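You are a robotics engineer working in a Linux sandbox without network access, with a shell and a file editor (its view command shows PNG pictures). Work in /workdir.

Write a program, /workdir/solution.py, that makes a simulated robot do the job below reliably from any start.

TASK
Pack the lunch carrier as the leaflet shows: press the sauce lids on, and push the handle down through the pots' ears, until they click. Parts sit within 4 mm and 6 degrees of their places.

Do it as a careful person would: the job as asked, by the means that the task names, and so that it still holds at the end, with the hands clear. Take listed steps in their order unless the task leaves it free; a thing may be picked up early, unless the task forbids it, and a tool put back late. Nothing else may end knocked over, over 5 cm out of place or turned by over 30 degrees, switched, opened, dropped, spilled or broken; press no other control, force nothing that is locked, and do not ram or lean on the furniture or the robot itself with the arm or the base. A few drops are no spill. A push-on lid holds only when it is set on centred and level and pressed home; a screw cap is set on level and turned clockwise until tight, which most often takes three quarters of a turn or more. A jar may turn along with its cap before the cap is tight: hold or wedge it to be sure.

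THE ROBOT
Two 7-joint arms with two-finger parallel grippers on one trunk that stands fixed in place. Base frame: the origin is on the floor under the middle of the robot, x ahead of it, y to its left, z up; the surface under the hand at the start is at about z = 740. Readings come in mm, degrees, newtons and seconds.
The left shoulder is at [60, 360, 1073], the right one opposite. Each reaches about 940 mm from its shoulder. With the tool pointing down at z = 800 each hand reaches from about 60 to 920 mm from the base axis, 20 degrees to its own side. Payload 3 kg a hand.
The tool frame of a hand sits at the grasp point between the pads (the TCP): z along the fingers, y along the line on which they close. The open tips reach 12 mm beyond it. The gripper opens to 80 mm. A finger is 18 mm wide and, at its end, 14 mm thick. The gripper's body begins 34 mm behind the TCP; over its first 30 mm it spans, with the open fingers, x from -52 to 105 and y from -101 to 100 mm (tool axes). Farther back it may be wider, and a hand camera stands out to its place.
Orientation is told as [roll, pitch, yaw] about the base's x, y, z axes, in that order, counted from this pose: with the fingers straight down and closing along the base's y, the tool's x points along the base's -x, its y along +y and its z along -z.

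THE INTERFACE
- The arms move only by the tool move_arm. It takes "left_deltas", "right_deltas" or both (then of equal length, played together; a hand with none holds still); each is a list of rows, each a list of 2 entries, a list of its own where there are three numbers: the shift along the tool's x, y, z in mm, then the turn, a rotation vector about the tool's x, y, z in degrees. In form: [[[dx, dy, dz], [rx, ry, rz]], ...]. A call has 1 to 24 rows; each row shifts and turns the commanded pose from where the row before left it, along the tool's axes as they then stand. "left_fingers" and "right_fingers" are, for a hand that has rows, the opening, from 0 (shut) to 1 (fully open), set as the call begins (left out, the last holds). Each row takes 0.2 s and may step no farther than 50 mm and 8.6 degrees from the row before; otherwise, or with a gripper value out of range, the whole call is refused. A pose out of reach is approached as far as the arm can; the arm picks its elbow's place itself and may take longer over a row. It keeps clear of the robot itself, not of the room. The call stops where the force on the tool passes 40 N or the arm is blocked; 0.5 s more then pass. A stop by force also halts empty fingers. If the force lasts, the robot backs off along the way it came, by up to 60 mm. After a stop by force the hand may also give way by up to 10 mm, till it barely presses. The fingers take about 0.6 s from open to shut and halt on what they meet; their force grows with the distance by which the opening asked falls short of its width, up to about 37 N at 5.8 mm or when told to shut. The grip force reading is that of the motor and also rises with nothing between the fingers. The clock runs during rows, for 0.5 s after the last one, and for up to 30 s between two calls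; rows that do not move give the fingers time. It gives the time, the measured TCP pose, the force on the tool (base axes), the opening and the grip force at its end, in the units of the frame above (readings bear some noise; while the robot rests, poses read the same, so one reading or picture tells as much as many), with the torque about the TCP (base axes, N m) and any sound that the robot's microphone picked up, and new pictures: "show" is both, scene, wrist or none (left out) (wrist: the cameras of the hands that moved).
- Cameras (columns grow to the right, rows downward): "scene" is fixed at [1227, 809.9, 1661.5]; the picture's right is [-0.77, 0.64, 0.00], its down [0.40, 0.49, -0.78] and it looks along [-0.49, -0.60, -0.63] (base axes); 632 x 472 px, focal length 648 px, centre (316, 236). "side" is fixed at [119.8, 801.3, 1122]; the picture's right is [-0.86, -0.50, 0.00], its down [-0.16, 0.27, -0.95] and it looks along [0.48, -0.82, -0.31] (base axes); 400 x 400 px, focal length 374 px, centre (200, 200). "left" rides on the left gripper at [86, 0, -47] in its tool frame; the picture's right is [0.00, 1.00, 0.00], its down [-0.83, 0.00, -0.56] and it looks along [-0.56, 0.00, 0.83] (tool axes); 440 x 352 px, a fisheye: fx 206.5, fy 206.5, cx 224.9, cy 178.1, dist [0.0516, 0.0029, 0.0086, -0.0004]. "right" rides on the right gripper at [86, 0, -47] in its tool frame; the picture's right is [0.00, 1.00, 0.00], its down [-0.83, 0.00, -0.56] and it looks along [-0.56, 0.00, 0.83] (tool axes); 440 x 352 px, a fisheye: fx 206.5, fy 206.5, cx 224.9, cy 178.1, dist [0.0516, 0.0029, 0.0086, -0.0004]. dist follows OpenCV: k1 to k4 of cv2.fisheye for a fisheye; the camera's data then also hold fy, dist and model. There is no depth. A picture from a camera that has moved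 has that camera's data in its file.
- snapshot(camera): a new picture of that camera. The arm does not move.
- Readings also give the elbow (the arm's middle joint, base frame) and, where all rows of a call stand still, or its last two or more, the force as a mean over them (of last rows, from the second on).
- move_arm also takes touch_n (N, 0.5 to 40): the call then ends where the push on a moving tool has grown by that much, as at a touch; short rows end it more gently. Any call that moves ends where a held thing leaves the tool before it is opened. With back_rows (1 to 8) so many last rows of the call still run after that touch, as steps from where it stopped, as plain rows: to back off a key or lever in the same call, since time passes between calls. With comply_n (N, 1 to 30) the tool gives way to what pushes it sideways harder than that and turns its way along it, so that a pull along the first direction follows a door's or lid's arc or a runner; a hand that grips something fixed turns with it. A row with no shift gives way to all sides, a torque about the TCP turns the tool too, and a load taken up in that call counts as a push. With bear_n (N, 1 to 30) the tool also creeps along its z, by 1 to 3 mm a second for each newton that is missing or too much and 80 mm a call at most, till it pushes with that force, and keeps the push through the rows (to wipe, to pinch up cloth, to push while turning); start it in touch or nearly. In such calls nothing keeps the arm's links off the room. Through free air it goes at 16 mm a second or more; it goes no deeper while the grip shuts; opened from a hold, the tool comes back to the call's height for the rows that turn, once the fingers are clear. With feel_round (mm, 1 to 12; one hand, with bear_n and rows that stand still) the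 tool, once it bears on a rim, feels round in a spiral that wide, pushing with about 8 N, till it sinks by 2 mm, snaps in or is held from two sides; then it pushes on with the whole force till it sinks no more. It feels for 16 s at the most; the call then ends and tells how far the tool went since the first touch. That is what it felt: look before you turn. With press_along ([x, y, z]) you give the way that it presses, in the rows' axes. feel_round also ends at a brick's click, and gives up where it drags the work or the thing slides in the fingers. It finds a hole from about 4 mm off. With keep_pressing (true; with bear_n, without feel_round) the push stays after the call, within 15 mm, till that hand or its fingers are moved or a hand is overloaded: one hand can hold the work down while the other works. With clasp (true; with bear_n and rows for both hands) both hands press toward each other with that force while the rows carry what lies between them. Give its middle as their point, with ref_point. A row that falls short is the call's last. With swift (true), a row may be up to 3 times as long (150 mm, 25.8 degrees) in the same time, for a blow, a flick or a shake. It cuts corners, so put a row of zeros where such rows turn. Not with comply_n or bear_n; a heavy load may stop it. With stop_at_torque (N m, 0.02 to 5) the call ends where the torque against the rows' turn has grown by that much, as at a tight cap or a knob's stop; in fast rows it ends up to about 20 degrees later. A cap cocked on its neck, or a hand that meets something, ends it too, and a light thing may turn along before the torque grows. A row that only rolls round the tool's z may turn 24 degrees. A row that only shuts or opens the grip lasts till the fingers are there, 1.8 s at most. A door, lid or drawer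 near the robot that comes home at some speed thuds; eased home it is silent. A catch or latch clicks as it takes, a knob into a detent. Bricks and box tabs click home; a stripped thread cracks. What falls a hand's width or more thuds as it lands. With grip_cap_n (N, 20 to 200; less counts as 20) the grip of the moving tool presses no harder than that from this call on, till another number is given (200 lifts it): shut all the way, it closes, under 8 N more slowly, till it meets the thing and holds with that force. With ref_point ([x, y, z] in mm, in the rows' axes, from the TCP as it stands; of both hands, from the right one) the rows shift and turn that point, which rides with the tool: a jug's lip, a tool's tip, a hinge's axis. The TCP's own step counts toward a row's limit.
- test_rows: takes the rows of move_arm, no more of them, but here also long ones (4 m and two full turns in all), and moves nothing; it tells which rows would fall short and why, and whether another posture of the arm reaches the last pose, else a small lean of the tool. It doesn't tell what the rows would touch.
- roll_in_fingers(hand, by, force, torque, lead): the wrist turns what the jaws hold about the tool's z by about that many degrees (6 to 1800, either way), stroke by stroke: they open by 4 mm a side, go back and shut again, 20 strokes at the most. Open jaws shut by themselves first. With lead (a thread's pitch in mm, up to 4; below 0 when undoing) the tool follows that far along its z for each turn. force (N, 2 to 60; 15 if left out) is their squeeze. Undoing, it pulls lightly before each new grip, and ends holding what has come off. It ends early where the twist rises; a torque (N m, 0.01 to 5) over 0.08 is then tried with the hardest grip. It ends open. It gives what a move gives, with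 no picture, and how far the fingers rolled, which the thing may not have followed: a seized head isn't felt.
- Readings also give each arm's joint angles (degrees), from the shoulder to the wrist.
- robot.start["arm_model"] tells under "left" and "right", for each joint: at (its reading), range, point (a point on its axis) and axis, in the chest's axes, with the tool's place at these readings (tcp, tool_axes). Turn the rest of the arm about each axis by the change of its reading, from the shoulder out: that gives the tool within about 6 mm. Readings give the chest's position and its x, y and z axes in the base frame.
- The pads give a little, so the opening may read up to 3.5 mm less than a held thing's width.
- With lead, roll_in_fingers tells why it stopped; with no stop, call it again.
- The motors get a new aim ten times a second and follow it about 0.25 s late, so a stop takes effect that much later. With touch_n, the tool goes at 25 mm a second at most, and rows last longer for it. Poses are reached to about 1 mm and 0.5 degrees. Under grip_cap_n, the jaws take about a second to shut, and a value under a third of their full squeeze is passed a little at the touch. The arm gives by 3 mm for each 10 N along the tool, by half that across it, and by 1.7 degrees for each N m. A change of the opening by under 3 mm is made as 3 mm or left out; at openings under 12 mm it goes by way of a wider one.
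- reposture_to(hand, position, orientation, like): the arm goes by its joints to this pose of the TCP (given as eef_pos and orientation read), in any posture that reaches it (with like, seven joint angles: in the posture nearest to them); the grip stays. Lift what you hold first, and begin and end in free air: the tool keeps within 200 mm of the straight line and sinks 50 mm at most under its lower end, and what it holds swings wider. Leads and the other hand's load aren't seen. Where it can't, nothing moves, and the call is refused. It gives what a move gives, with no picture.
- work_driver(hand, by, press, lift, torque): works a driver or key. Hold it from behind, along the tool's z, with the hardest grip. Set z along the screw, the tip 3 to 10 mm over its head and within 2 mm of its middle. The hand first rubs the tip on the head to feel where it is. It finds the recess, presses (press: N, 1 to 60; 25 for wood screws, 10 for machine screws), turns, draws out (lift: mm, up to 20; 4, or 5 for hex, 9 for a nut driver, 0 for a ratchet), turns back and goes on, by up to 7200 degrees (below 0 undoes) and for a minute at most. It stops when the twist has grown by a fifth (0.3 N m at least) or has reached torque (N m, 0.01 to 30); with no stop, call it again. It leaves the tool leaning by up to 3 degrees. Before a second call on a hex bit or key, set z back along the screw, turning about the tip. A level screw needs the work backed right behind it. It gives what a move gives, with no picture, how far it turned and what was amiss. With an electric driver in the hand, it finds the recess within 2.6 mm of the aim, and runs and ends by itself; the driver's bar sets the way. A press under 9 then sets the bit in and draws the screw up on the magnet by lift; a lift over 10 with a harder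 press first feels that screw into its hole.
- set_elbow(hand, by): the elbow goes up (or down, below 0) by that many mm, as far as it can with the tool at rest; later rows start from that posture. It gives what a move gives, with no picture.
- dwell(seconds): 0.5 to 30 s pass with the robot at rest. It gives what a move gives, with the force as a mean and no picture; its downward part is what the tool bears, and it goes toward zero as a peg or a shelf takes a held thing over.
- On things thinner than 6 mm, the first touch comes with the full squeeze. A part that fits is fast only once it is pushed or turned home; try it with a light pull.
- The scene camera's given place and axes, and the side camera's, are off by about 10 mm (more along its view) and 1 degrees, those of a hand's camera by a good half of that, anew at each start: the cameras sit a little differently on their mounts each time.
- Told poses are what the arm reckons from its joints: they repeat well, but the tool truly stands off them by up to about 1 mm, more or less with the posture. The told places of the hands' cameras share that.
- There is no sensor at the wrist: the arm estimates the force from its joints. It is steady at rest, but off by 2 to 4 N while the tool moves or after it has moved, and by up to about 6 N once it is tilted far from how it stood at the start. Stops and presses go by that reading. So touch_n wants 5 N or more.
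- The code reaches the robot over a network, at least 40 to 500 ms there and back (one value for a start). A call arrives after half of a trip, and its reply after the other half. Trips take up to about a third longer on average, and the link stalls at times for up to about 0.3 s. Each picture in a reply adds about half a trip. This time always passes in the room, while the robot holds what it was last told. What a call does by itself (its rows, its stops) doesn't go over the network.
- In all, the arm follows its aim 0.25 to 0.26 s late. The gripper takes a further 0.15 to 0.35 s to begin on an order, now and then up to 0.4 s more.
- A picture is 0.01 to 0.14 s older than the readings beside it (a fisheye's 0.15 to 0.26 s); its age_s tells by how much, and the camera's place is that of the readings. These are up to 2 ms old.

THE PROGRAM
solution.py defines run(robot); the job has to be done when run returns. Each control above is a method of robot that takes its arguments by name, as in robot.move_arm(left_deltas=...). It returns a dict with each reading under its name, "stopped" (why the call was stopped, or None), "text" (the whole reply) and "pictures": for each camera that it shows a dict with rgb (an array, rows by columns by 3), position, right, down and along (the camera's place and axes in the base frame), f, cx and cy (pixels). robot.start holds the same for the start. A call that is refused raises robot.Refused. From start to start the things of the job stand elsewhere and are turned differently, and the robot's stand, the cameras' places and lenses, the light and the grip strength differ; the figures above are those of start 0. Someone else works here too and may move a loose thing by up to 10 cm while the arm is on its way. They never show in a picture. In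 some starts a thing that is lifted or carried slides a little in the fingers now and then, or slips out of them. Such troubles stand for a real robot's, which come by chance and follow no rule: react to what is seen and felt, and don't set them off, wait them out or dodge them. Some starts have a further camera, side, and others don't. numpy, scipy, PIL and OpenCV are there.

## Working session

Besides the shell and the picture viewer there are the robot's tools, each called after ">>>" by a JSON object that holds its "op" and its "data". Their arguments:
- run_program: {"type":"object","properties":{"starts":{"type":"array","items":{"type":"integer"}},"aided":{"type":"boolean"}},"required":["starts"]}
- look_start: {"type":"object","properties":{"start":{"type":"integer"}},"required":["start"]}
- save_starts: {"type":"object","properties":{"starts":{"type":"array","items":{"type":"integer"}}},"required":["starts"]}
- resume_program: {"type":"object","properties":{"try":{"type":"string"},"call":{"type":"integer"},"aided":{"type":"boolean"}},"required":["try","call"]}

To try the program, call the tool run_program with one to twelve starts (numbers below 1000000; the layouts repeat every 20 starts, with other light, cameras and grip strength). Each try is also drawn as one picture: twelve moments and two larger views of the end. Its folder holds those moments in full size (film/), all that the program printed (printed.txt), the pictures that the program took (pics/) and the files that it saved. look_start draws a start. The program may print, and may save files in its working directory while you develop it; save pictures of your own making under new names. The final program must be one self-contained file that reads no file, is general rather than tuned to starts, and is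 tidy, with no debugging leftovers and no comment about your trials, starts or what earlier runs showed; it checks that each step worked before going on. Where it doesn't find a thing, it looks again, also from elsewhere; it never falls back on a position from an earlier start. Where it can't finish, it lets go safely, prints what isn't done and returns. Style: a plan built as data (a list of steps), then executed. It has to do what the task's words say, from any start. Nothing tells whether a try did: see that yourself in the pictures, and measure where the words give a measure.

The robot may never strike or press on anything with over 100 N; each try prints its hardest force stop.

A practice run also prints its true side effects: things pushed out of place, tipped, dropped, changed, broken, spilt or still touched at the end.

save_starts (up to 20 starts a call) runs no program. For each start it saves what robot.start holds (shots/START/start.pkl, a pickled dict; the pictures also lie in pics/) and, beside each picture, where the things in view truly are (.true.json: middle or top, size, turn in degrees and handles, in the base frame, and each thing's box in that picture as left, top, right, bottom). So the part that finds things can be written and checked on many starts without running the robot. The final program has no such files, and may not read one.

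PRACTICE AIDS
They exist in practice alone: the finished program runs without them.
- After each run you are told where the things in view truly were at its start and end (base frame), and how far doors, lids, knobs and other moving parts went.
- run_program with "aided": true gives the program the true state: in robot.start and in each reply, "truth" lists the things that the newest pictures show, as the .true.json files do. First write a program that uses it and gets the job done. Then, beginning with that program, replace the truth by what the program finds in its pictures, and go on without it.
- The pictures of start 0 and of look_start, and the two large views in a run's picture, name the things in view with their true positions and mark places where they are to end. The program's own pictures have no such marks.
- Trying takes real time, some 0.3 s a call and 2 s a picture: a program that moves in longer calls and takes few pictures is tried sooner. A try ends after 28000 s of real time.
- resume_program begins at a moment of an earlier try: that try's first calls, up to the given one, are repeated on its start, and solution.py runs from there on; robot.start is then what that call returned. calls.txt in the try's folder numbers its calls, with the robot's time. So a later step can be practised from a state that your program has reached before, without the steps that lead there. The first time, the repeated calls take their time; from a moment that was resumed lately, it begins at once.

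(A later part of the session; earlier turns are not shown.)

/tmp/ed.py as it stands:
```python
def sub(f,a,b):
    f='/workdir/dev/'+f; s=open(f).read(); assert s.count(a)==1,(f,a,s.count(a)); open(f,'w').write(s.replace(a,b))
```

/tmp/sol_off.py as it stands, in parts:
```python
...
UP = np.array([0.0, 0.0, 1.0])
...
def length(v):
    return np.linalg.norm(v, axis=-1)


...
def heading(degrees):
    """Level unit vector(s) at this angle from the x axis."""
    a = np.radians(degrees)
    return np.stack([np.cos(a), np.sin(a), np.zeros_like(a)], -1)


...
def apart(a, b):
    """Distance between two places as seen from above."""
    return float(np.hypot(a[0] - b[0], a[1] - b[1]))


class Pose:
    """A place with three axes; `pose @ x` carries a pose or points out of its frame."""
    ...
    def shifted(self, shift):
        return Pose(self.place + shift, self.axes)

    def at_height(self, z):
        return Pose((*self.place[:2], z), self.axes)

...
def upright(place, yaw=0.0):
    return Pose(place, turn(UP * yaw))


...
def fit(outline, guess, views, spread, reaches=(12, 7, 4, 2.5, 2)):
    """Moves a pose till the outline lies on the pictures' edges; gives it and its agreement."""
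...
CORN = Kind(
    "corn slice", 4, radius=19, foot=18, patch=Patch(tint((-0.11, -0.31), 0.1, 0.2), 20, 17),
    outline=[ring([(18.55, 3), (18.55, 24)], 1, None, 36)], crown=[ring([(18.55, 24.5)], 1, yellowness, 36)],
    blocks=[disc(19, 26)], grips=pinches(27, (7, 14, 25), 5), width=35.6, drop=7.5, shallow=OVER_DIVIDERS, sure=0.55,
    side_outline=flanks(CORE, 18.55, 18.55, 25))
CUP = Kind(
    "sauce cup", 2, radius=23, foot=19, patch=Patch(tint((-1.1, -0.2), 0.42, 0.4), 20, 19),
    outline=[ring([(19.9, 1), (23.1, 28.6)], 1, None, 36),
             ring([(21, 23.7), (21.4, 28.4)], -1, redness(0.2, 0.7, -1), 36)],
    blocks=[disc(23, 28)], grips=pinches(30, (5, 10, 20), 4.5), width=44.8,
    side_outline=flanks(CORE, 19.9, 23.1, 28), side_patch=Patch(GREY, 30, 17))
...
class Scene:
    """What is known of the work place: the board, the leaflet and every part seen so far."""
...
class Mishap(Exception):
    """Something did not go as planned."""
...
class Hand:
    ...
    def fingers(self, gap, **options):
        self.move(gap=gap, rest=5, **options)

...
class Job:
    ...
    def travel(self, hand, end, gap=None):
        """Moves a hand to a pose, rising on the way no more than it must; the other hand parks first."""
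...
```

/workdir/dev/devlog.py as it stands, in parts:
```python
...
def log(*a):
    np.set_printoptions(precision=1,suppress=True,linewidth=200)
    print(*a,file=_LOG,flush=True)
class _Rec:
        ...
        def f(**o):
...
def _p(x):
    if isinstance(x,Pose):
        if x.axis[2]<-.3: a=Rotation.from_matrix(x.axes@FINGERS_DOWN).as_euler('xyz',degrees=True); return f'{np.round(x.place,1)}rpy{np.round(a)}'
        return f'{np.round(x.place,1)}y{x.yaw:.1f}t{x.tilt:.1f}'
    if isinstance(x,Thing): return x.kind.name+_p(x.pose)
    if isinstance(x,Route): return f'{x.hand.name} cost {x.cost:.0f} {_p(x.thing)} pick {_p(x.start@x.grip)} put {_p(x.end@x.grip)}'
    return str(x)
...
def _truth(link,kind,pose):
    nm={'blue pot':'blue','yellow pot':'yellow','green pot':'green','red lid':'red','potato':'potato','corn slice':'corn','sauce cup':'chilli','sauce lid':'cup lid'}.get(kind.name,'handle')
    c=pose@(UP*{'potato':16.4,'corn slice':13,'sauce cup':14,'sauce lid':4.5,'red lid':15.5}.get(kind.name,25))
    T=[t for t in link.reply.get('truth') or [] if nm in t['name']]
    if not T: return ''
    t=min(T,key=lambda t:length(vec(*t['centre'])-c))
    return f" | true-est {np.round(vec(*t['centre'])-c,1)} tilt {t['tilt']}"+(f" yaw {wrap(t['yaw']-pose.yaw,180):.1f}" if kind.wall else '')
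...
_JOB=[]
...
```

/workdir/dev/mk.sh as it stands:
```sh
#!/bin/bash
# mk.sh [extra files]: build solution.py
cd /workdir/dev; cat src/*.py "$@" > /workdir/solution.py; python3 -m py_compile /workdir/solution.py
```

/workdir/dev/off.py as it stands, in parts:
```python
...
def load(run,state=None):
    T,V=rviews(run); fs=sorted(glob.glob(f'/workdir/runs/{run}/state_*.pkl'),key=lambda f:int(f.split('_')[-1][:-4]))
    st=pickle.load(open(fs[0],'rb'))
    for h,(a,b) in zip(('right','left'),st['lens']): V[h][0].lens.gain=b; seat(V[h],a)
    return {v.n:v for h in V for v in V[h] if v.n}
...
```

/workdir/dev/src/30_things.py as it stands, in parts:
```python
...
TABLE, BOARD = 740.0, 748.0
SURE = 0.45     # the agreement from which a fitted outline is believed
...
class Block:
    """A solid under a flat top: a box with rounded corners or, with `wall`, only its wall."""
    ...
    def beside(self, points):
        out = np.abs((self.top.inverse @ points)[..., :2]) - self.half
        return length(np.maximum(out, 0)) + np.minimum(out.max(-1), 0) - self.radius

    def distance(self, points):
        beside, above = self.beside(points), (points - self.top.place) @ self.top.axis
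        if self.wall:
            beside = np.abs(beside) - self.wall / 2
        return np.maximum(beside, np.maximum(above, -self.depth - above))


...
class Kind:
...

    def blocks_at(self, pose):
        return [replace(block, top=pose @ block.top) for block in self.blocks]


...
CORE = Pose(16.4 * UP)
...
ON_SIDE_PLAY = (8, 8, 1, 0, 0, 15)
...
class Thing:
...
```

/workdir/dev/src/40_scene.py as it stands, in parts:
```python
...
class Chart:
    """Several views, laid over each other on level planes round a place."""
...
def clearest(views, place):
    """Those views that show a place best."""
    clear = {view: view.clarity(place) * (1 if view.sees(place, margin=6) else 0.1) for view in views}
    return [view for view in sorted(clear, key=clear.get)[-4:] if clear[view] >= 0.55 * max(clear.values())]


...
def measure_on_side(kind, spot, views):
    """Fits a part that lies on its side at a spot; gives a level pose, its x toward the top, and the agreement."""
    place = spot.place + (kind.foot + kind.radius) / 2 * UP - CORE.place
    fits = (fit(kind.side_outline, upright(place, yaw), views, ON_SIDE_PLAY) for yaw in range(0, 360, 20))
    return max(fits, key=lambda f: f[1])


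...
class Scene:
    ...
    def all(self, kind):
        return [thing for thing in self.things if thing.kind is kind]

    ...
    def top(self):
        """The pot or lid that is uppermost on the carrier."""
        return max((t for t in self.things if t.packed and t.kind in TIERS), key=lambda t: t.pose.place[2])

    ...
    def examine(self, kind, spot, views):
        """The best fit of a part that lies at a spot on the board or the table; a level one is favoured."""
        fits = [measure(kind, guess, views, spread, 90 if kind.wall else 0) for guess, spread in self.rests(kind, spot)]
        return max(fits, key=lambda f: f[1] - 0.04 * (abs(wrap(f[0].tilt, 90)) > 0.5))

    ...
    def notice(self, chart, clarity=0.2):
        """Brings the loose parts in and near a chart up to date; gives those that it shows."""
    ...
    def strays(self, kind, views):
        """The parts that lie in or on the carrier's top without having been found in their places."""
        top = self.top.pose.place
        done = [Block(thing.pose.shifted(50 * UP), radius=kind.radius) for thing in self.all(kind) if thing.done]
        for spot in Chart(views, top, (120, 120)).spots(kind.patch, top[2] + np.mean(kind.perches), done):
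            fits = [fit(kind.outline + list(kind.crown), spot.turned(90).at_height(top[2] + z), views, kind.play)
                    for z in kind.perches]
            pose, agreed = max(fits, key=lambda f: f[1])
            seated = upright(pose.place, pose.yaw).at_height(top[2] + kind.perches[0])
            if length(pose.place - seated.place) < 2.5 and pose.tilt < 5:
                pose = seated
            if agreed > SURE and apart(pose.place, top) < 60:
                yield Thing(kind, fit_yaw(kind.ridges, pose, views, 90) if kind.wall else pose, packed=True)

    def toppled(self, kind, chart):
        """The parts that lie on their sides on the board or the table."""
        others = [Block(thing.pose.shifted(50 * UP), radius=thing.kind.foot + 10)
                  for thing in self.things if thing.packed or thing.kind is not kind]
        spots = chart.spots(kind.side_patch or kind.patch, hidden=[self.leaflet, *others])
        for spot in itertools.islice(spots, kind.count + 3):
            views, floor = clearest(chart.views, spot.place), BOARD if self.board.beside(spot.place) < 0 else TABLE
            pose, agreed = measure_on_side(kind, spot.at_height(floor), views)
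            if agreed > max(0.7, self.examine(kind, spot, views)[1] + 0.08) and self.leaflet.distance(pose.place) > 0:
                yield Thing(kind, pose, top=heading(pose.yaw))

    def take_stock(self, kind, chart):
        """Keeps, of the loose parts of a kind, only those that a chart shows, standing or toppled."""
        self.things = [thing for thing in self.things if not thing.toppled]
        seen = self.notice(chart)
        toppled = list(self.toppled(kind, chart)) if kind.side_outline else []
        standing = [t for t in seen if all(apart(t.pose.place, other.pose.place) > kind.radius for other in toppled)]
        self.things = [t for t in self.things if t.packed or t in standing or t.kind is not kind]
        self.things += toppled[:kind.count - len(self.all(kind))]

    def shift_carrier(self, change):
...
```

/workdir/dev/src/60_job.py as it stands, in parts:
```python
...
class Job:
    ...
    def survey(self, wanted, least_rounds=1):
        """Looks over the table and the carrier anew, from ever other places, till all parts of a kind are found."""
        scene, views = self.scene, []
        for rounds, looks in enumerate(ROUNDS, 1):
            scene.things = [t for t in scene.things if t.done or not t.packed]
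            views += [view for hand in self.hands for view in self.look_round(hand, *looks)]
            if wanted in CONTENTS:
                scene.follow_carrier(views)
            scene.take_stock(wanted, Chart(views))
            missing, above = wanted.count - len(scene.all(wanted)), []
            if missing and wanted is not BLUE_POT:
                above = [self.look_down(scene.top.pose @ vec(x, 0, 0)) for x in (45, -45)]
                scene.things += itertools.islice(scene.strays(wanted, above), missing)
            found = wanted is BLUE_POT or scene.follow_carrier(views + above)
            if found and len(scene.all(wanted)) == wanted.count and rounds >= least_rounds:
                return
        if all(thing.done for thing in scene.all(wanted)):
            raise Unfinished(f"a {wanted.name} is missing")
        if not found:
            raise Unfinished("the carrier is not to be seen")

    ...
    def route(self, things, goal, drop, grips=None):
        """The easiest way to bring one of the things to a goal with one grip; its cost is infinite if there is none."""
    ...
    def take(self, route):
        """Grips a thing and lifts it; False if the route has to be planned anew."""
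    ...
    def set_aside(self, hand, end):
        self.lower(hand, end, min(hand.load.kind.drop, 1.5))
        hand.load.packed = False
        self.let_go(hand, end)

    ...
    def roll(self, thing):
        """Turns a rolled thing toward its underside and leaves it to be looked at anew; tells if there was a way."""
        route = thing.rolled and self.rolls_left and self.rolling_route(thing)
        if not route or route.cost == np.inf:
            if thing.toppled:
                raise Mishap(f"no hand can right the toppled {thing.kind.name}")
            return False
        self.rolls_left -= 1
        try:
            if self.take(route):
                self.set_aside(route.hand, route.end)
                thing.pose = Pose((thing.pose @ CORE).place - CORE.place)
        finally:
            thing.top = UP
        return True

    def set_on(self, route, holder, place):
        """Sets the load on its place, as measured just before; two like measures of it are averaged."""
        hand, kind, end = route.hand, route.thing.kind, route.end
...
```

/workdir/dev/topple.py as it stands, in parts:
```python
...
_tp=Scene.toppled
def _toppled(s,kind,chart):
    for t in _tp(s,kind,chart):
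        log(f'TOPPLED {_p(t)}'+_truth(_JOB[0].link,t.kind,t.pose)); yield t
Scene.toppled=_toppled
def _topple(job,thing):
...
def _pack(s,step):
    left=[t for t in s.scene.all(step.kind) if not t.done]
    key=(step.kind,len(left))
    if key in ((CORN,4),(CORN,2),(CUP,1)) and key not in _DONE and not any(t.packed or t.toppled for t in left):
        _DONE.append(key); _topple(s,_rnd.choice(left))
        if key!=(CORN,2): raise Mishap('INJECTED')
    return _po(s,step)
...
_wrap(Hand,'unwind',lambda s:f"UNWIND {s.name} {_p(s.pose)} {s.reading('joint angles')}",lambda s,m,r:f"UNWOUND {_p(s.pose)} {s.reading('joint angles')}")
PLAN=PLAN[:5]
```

```bash
cd /workdir/dev; cp -r src src_039; cat > /tmp/e40.py <<'E'
import sys; sys.path.insert(0,'/tmp')
from ed import sub
sub('src/30_things.py','''    def blocks_at(self, pose):
''','''    def on_side(self, spot, yaw):
        """The level pose that stands for a part on its side at a spot on the ground, its top toward `yaw`."""
        return upright(spot + (self.foot + self.radius) / 2 * UP - CORE.place, yaw)

    def blocks_at(self, pose):
''')
sub('src/40_scene.py','''    place = spot.place + (kind.foot + kind.radius) / 2 * UP - CORE.place
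    fits = (fit(kind.side_outline, upright(place, yaw), views, ON_SIDE_PLAY) for yaw in range(0, 360, 20))
''','''    fits = (fit(kind.side_outline, kind.on_side(spot.place, yaw), views, ON_SIDE_PLAY) for yaw in range(0, 360, 20))
''')
sub('src/40_scene.py','''        top = self.top.pose.place
        done = [Block(thing.pose.shifted(50 * UP), radius=kind.radius) for thing in self.all(kind) if thing.done]
        for spot in Chart(views, top, (120, 120)).spots(kind.patch, top[2] + np.mean(kind.perches), done):
''','''        top, known = self.top.pose.place, [thing.pose for thing in self.all(kind) if thing.done]
        hidden = [Block(pose.shifted(50 * UP), radius=kind.radius) for pose in known]
        for spot in Chart(views, top, (120, 120)).spots(kind.patch, top[2] + np.mean(kind.perches), hidden):
''')
sub('src/40_scene.py','''            if agreed > SURE and apart(pose.place, top) < 60:
                yield''','''            new = all(length(pose.place - other.place) > kind.radius for other in known)
            if new and agreed > SURE and apart(pose.place, top) < 60:
                known.append(pose)
                yield''')
sub('src/40_scene.py','''        """The parts that lie on their sides on the board or the table."""
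        others = [Block(thing.pose.shifted(50 * UP), radius=thing.kind.foot + 10)
                  for thing in self.things if thing.packed or thing.kind is not kind]
        spots = chart.spots(kind.side_patch or kind.patch, hidden=[self.leaflet, *others])
        for spot in itertools.islice(spots, kind.count + 3):
            views, floor = clearest(chart.views, spot.place), BOARD if self.board.beside(spot.place) < 0 else TABLE
            pose, agreed = measure_on_side(kind, spot.at_height(floor), views)
            if agreed > max(0.7, self.examine(kind, spot, views)[1] + 0.08) and self.leaflet.distance(pose.place) > 0:
                yield Thing(kind, pose, top=heading(pose.yaw))

    def take_stock(self, kind, chart):
        """Keeps, of the loose parts of a kind, only those that a chart shows, standing or toppled."""
        self.things = [thing for thing in self.things if not thing.toppled]
        seen = self.notice(chart)
        toppled = list(self.toppled(kind, chart)) if kind.side_outline else []
        standing = [t for t in seen if all(apart(t.pose.place, other.pose.place) > kind.radius for other in toppled)]
        self.things = [t for t in self.things if t.packed or t in standing or t.kind is not kind]
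        self.things += toppled[:kind.count - len(self.all(kind))]
''','''        """The parts that lie on their sides on or near the board, the surest first."""
        others = [Block(thing.pose.shifted(50 * UP), radius=thing.kind.foot + 10)
                  for thing in self.things if thing.packed or thing.kind is not kind]
        spots, fits = chart.spots(kind.side_patch or kind.patch, hidden=[self.leaflet, *others]), []
        for spot in itertools.islice((spot for spot in spots if self.board.beside(spot.place) < 150), kind.count + 3):
            views, floor = clearest(chart.views, spot.place), BOARD if self.board.beside(spot.place) < 0 else TABLE
            pose, agreed = measure_on_side(kind, spot.at_height(floor), views)
            if agreed > max(0.66, self.examine(kind, spot, views)[1] + 0.08) and self.leaflet.distance(pose.place) > 0:
                fits.append((pose, agreed))
        return [Thing(kind, pose, top=heading(pose.yaw)) for pose, _ in sorted(fits, key=lambda f: -f[1])]

    def take_stock(self, kind, chart):
        """Keeps, of the loose parts of a kind, only those that a chart shows standing; gives the toppled ones."""
        self.things = [thing for thing in self.things if not thing.toppled]
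        seen = self.notice(chart)
        toppled = self.toppled(kind, chart) if kind.side_outline else []
        standing = [t for t in seen if all(apart(t.pose.place, other.pose.place) > kind.radius for other in toppled)]
        self.things = [t for t in self.things if t.packed or t in standing or t.kind is not kind]
        return toppled
''')
sub('src/60_job.py','''            scene.take_stock(wanted, Chart(views))
''','''            toppled = scene.take_stock(wanted, Chart(views))
''')
sub('src/60_job.py','''                scene.things += itertools.islice(scene.strays(wanted, above), missing)
''','''                scene.things += [*scene.strays(wanted, above), *toppled][:missing]
''')
sub('src/60_job.py','''        self.rolls_left -= 1
        try:
            if self.take(route):
                self.set_aside(route.hand, route.end)
                thing.pose = Pose((thing.pose @ CORE).place - CORE.place)
        finally:
            thing.top = UP
        return True
''','''        self.rolls_left -= 1
        on_side = thing.toppled
        try:
            if self.take(route):
                self.set_aside(route.hand, route.end)
                spot, on_side = (thing.pose @ CORE).place - CORE.place, on_side and route.end.tilt < 35
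                thing.pose = thing.kind.on_side(spot, route.end.yaw) if on_side else Pose(spot)
        finally:
            thing.top = heading(thing.pose.yaw) if on_side else UP
        return True
''')
sub('topple.py','''    for t in _tp(s,kind,chart):
        log(f'TOPPLED {_p(t)}'+_truth(_JOB[0].link,t.kind,t.pose)); yield t
''','''    r=_tp(s,kind,chart)
    for t in r: log(f'TOPPLED {_p(t)}'+_truth(_JOB[0].link,t.kind,t.pose))
    return r
''')
E
python3 /tmp/e40.py; awk 'length>120{print FILENAME": "FNR}' src/*.py; cat stress.py; cat mock.py | head -60
```

```text
import random as _rnd
_wd=Job.work_down
def _off_down(s,hand,end,drop):
    if hand.load.kind in (POTATO,CORN):
        d=_rnd.uniform(3.2,4.6)*heading(_rnd.uniform(0,360)); log('TAG inject',np.round(d,1)); end=end.shifted(d)
    return _wd(s,hand,end,drop)
Job.work_down=_off_down
PLAN=PLAN[:3]
# mock.py layouts : run the job on an ideal robot, with perception patched out
import sys,os,pickle,time,numpy as np, camlib
os.chdir('/tmp')
G={}; exec(compile(open('/workdir/solution.py').read(),'/workdir/solution.py','exec'),G); globals().update({k:v for k,v in G.items() if k not in('print','__name__')})
NM={BLUE_POT:'blue',YELLOW_POT:'yellow',GREEN_POT:'green',RED_LID:'red',POTATO:'potato',CORN:'corn',CUP:'chilli',SAUCE_LID:'cup lid'}
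PIC=pickle.load(open('/workdir/shots/0/start.pkl','rb'))['pictures']['right']
def scene_of(s):
    T=camlib.truth(s); y0=[t for t in T if 'yellow' in t['name']][0]['centre'][1]-175
    sc=Scene(Pose((600,y0,748)),upright((819,-42,740),2) if s==2 else Pose((830,y0,740)))
    for k,n in NM.items():
        for t in T:
            if n in t['name']:
                p=upright(vec(*t['centre'][:2],t['centre'][2]-t['size'][2]/2),0 if k.round else t['yaw'])
                if t['tilt'] and k is not POTATO:
                    c=vec(*t['centre']); st=4*np.eye(3); o=unit(sc.board.beside(c+st)-sc.board.beside(c-st)); R=turn(np.cross(UP,o)*t['tilt']); p=Pose(c-R[:,2]*t['size'][2]/2,R)
                if k is POTATO: p=Pose(vec(*t['centre'])-16.4*UP)
                sc.things.append(Thing(k,p,k is BLUE_POT,k is BLUE_POT))
    sc.things.append(Thing(HANDLE,Pose((681,y0-335,756),LYING))); return sc
class R:
    class Refused(Exception): pass
    def __init__(s):
        s.P={'left':Pose((480,520,1040),attitude()),'right':Pose((480,-520,1040),attitude())}; s.g={'left':80,'right':80}; s.t=0; s.n=0; s.start=s.rep(); s.worst=[]
    def rep(s,**k):
        r={'t':s.t,'chest position':[0,0,1073],'stopped':None,'text':'','pictures':{},**k}
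        for h,p in s.P.items():
            r[h+'_eef_pos']=p.place.tolist(); r[h+'_orientation']=Rotation.from_matrix(p.axes@FINGERS_DOWN).as_euler('xyz',degrees=True).round(2).tolist()
            r[h+'_finger_gap']=s.g[h]; r[h+'_grasp_force']=20; r[h+'_force']=[0,0,0]; r[h+'_joint angles']=[0]*7
            A=p.axes; r['pictures'][h]=dict(PIC,position=p@vec(86,0,-47),right=A@vec(0,1,0),down=A@vec(-.83,0,-.56),along=A@vec(-.56,0,.83))
        return r
    def move_arm(s,**k):
        h='left' if 'left_deltas' in k else 'right'; job=G['_JOB'][-1]; hand=job.hands[h=='left']; rows=k[h+'_deltas']; assert 0<len(rows)<=24
        if h+'_fingers' in k:
            s.g[h]=80*k[h+'_fingers']
            if s.g[h]==0 and 'grip_cap_n' in k: s.g[h]=14 if R.kind is None or (R.kind is HANDLE and s.P[h].place[2]>900) else R.kind.width
        for d,t in rows:
            assert length(vec(*d))<=50 and length(vec(*t))<=8.6,(d,t)
            s.P[h]=s.P[h]@Pose(d,turn(t))
            if hand.strain(s.P[h])==np.inf: s.worst.append(f'reach{s.P[h].place.round()}')
            if job.scene:
                pts=s.P[h]@gripper(s.g[h])
                for t in job.scene.things+[None]:
                    if t is hand.load or (t and t.kind is R.kind): continue
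                    d=min(b.distance(pts).min() for b in (t.blocks if t else job.scene.blocks()[:3]))
                    if d<-0.5: s.worst.append(f'hit {t.kind.name if t else "ground"} {d:.0f} with {R.kind and R.kind.name} in {[f.name for f in __import__("traceback").extract_stack() if f.name not in ("g","f","move","move_arm","go")][-3:]}')
        s.t+=0.2*len(rows)+1; s.n+=1
        return s.rep(**({'heard':'snap'} if 'bear_n' in k else {}))
G['fit']=lambda o,g,v,s,r=None:(g,.8); G['fit_yaw']=lambda r,p,v,w:p
Scene.notice=lambda s,*a,**k:list(s.things); Scene.examine=lambda s,k,spot,v:(spot,0.)
def _top(pose,views):
    t=min(G['_JOB'][-1].scene.all(POTATO),key=lambda t:apart(t.pose.place,pose.place))
    if t.pose.place[2]<745 and not R.rolled:
        R.rolled=True; a=np.radians(R.rng.choice([180,162,130,100,64])); return np.sin(a)*heading(R.rng.uniform(0,360))+np.cos(a)*UP
    return R.next.pop(id(t),t.top)
G['potato_top']=_top; R.rng=np.random.default_rng(); R.next={}
_rr=Job.rolling_route
def rr(s,t): r=_rr(s,t); R.next[id(t)]=r.end.axes@t.top; R.out.append(f'<{angle_between(t.top,UP):.0f}>{angle_between(r.end.axes@t.top,UP):.0f}'); return r
Job.rolling_route=rr
_t=Job.take
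def take(s,r): R.kind=r.thing.kind; R.out.append(f'{R.kind.name[:2] if R.kind is not SAUCE_LID else "li"}{r.hand.name[0].upper()}{r.cost:.0f}/{180-r.grip.tilt:.0f}'); return _t(s,r)
Job.take=take
```

```bash
cd /workdir/dev; cp topple.py topple2.py; python3 - <<'E'
s=open('/workdir/dev/topple2.py').read()
s=s.replace("PLAN=PLAN[:5]","""_wd=Job.work_down
def _drop(s,hand,end,drop):
    k=hand.load.kind; left=len([t for t in s.scene.all(k) if not t.done])
    if (k,left) in ((CORN,3),(CUP,2)) and ('d',k) not in _DONE:
        _DONE.append(('d',k))
        s.travel(hand,(end@hand.held.inverse).shifted(40*UP+_rnd.uniform(0,8)*heading(_rnd.uniform(0,360))))
        hand.fingers(hand.gap+8); hand.load=None; raise Mishap('INJECTED DROP')
    return _wd(s,hand,end,drop)
Job.work_down=_drop
_st=Scene.strays
def _strays(s,k,v):
    for t in _st(s,k,v):
        log(f'STRAY {_p(t)}'+_truth(_JOB[0].link,t.kind,t.pose)); yield t
Scene.strays=_strays
PLAN=PLAN[:5]""").replace("((CORN,4),(CORN,2),(CUP,1))","((CORN,2),(CUP,1))").replace("if key!=(CORN,2): raise Mishap('INJECTED')","if key!=(CORN,2) or _rnd.random()<.5: raise Mishap('INJECTED')")
open('/workdir/dev/topple2.py','w').write(s)
E
sed -i "s/r={'t':s.t,/r={'arm_model':{h:{'range':[[-170,170]]*7,'at':[0]*7} for h in ('left','right')},'t':s.t,/" mock.py; ./mk.sh devlog.py; timeout 250 python3 mock.py 0 3 2>&1 | tail -4 | cut -c1-400; ./mk.sh devlog.py topple2.py
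```

```text
Not done: a potato into each quarter of the blue pot; the yellow pot onto the blue one; a corn slice into each quarter of the yellow pot; the green pot onto the yellow one; a sauce cup into each ring of the green pot; a lid pressed onto each sauce cup; the red lid onto the green pot; the handle pushed through the ears. Reason: it does not stay in its place.
0 36s sim 498 calls 232 poR31/7 poR38/7 poR41/7 <64>81 poR34/25 poR33/7 <81>139 poR51/25 poR33/7 <139>76 poR106/40 poR33/7 <76>97 poR42/25 poR33/7 <97>32 poR65/40 poR33/7 <32>44 poR25/28 poR33/7 <44>84 poR26/12 poR33/7 <84>85 poR46/40 poR33/7 <85>150 poR57/25 poR33/7 <150>123 poR113/40 poR33/7 poR33/7 []
Not done: a potato into each quarter of the blue pot; the yellow pot onto the blue one; a corn slice into each quarter of the yellow pot; the green pot onto the yellow one; a sauce cup into each ring of the green pot; a lid pressed onto each sauce cup; the red lid onto the green pot; the handle pushed through the ears. Reason: it does not stay in its place.
3 30s sim 514 calls 234 poR33/7 poR37/7 poR35/7 poR46/7 <162>120 poR134/40 poR38/7 <120>118 poR87/25 poR38/7 <118>64 poR87/25 poR38/7 <64>107 poR29/25 poR38/7 <107>142 poR75/25 poR38/7 <142>78 poR109/25 poR38/7 <78>75 poR41/25 poR38/7 <75>139 poR45/25 poR38/7 <139>103 poR104/40 poR38/7 <103>133 poR70/25 poR38/7 []
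```

```bash
cd /workdir/dev; sed -i 's/r\.end\.axes@t\.top/r.end.axes@r.start.axes.T@t.top/g' mock.py devlog.py; ./mk.sh devlog.py; timeout 400 python3 mock.py 0 3 2>&1 | tail -4 | cut -c1-500; ./mk.sh devlog.py topple2.py
```

```text
The lunch carrier is packed.
0 22s sim 776 calls 349 poR31/7 poR38/7 poR41/7 <64>24 poR59/0 poR33/7 <24>1 poR21/25 poR33/7 poR47/7 yeL7/0 coR30/7 coR33/7 coR33/7 coR40/7 grR3/0 saL15/5 saL17/5 liL29/0 liL24/0 liL32/0 reL9/0 haR28/55 []
The lunch carrier is packed.
3 18s sim 695 calls 315 poR33/7 poR37/7 poR35/7 poR46/7 <64>1 poR37/40 poR38/7 yeR5/0 coR29/7 coR33/7 coR34/7 coR38/7 grR3/0 saL16/5 saL25/5 liL29/0 liL29/0 reL12/0 haR27/55 []
```

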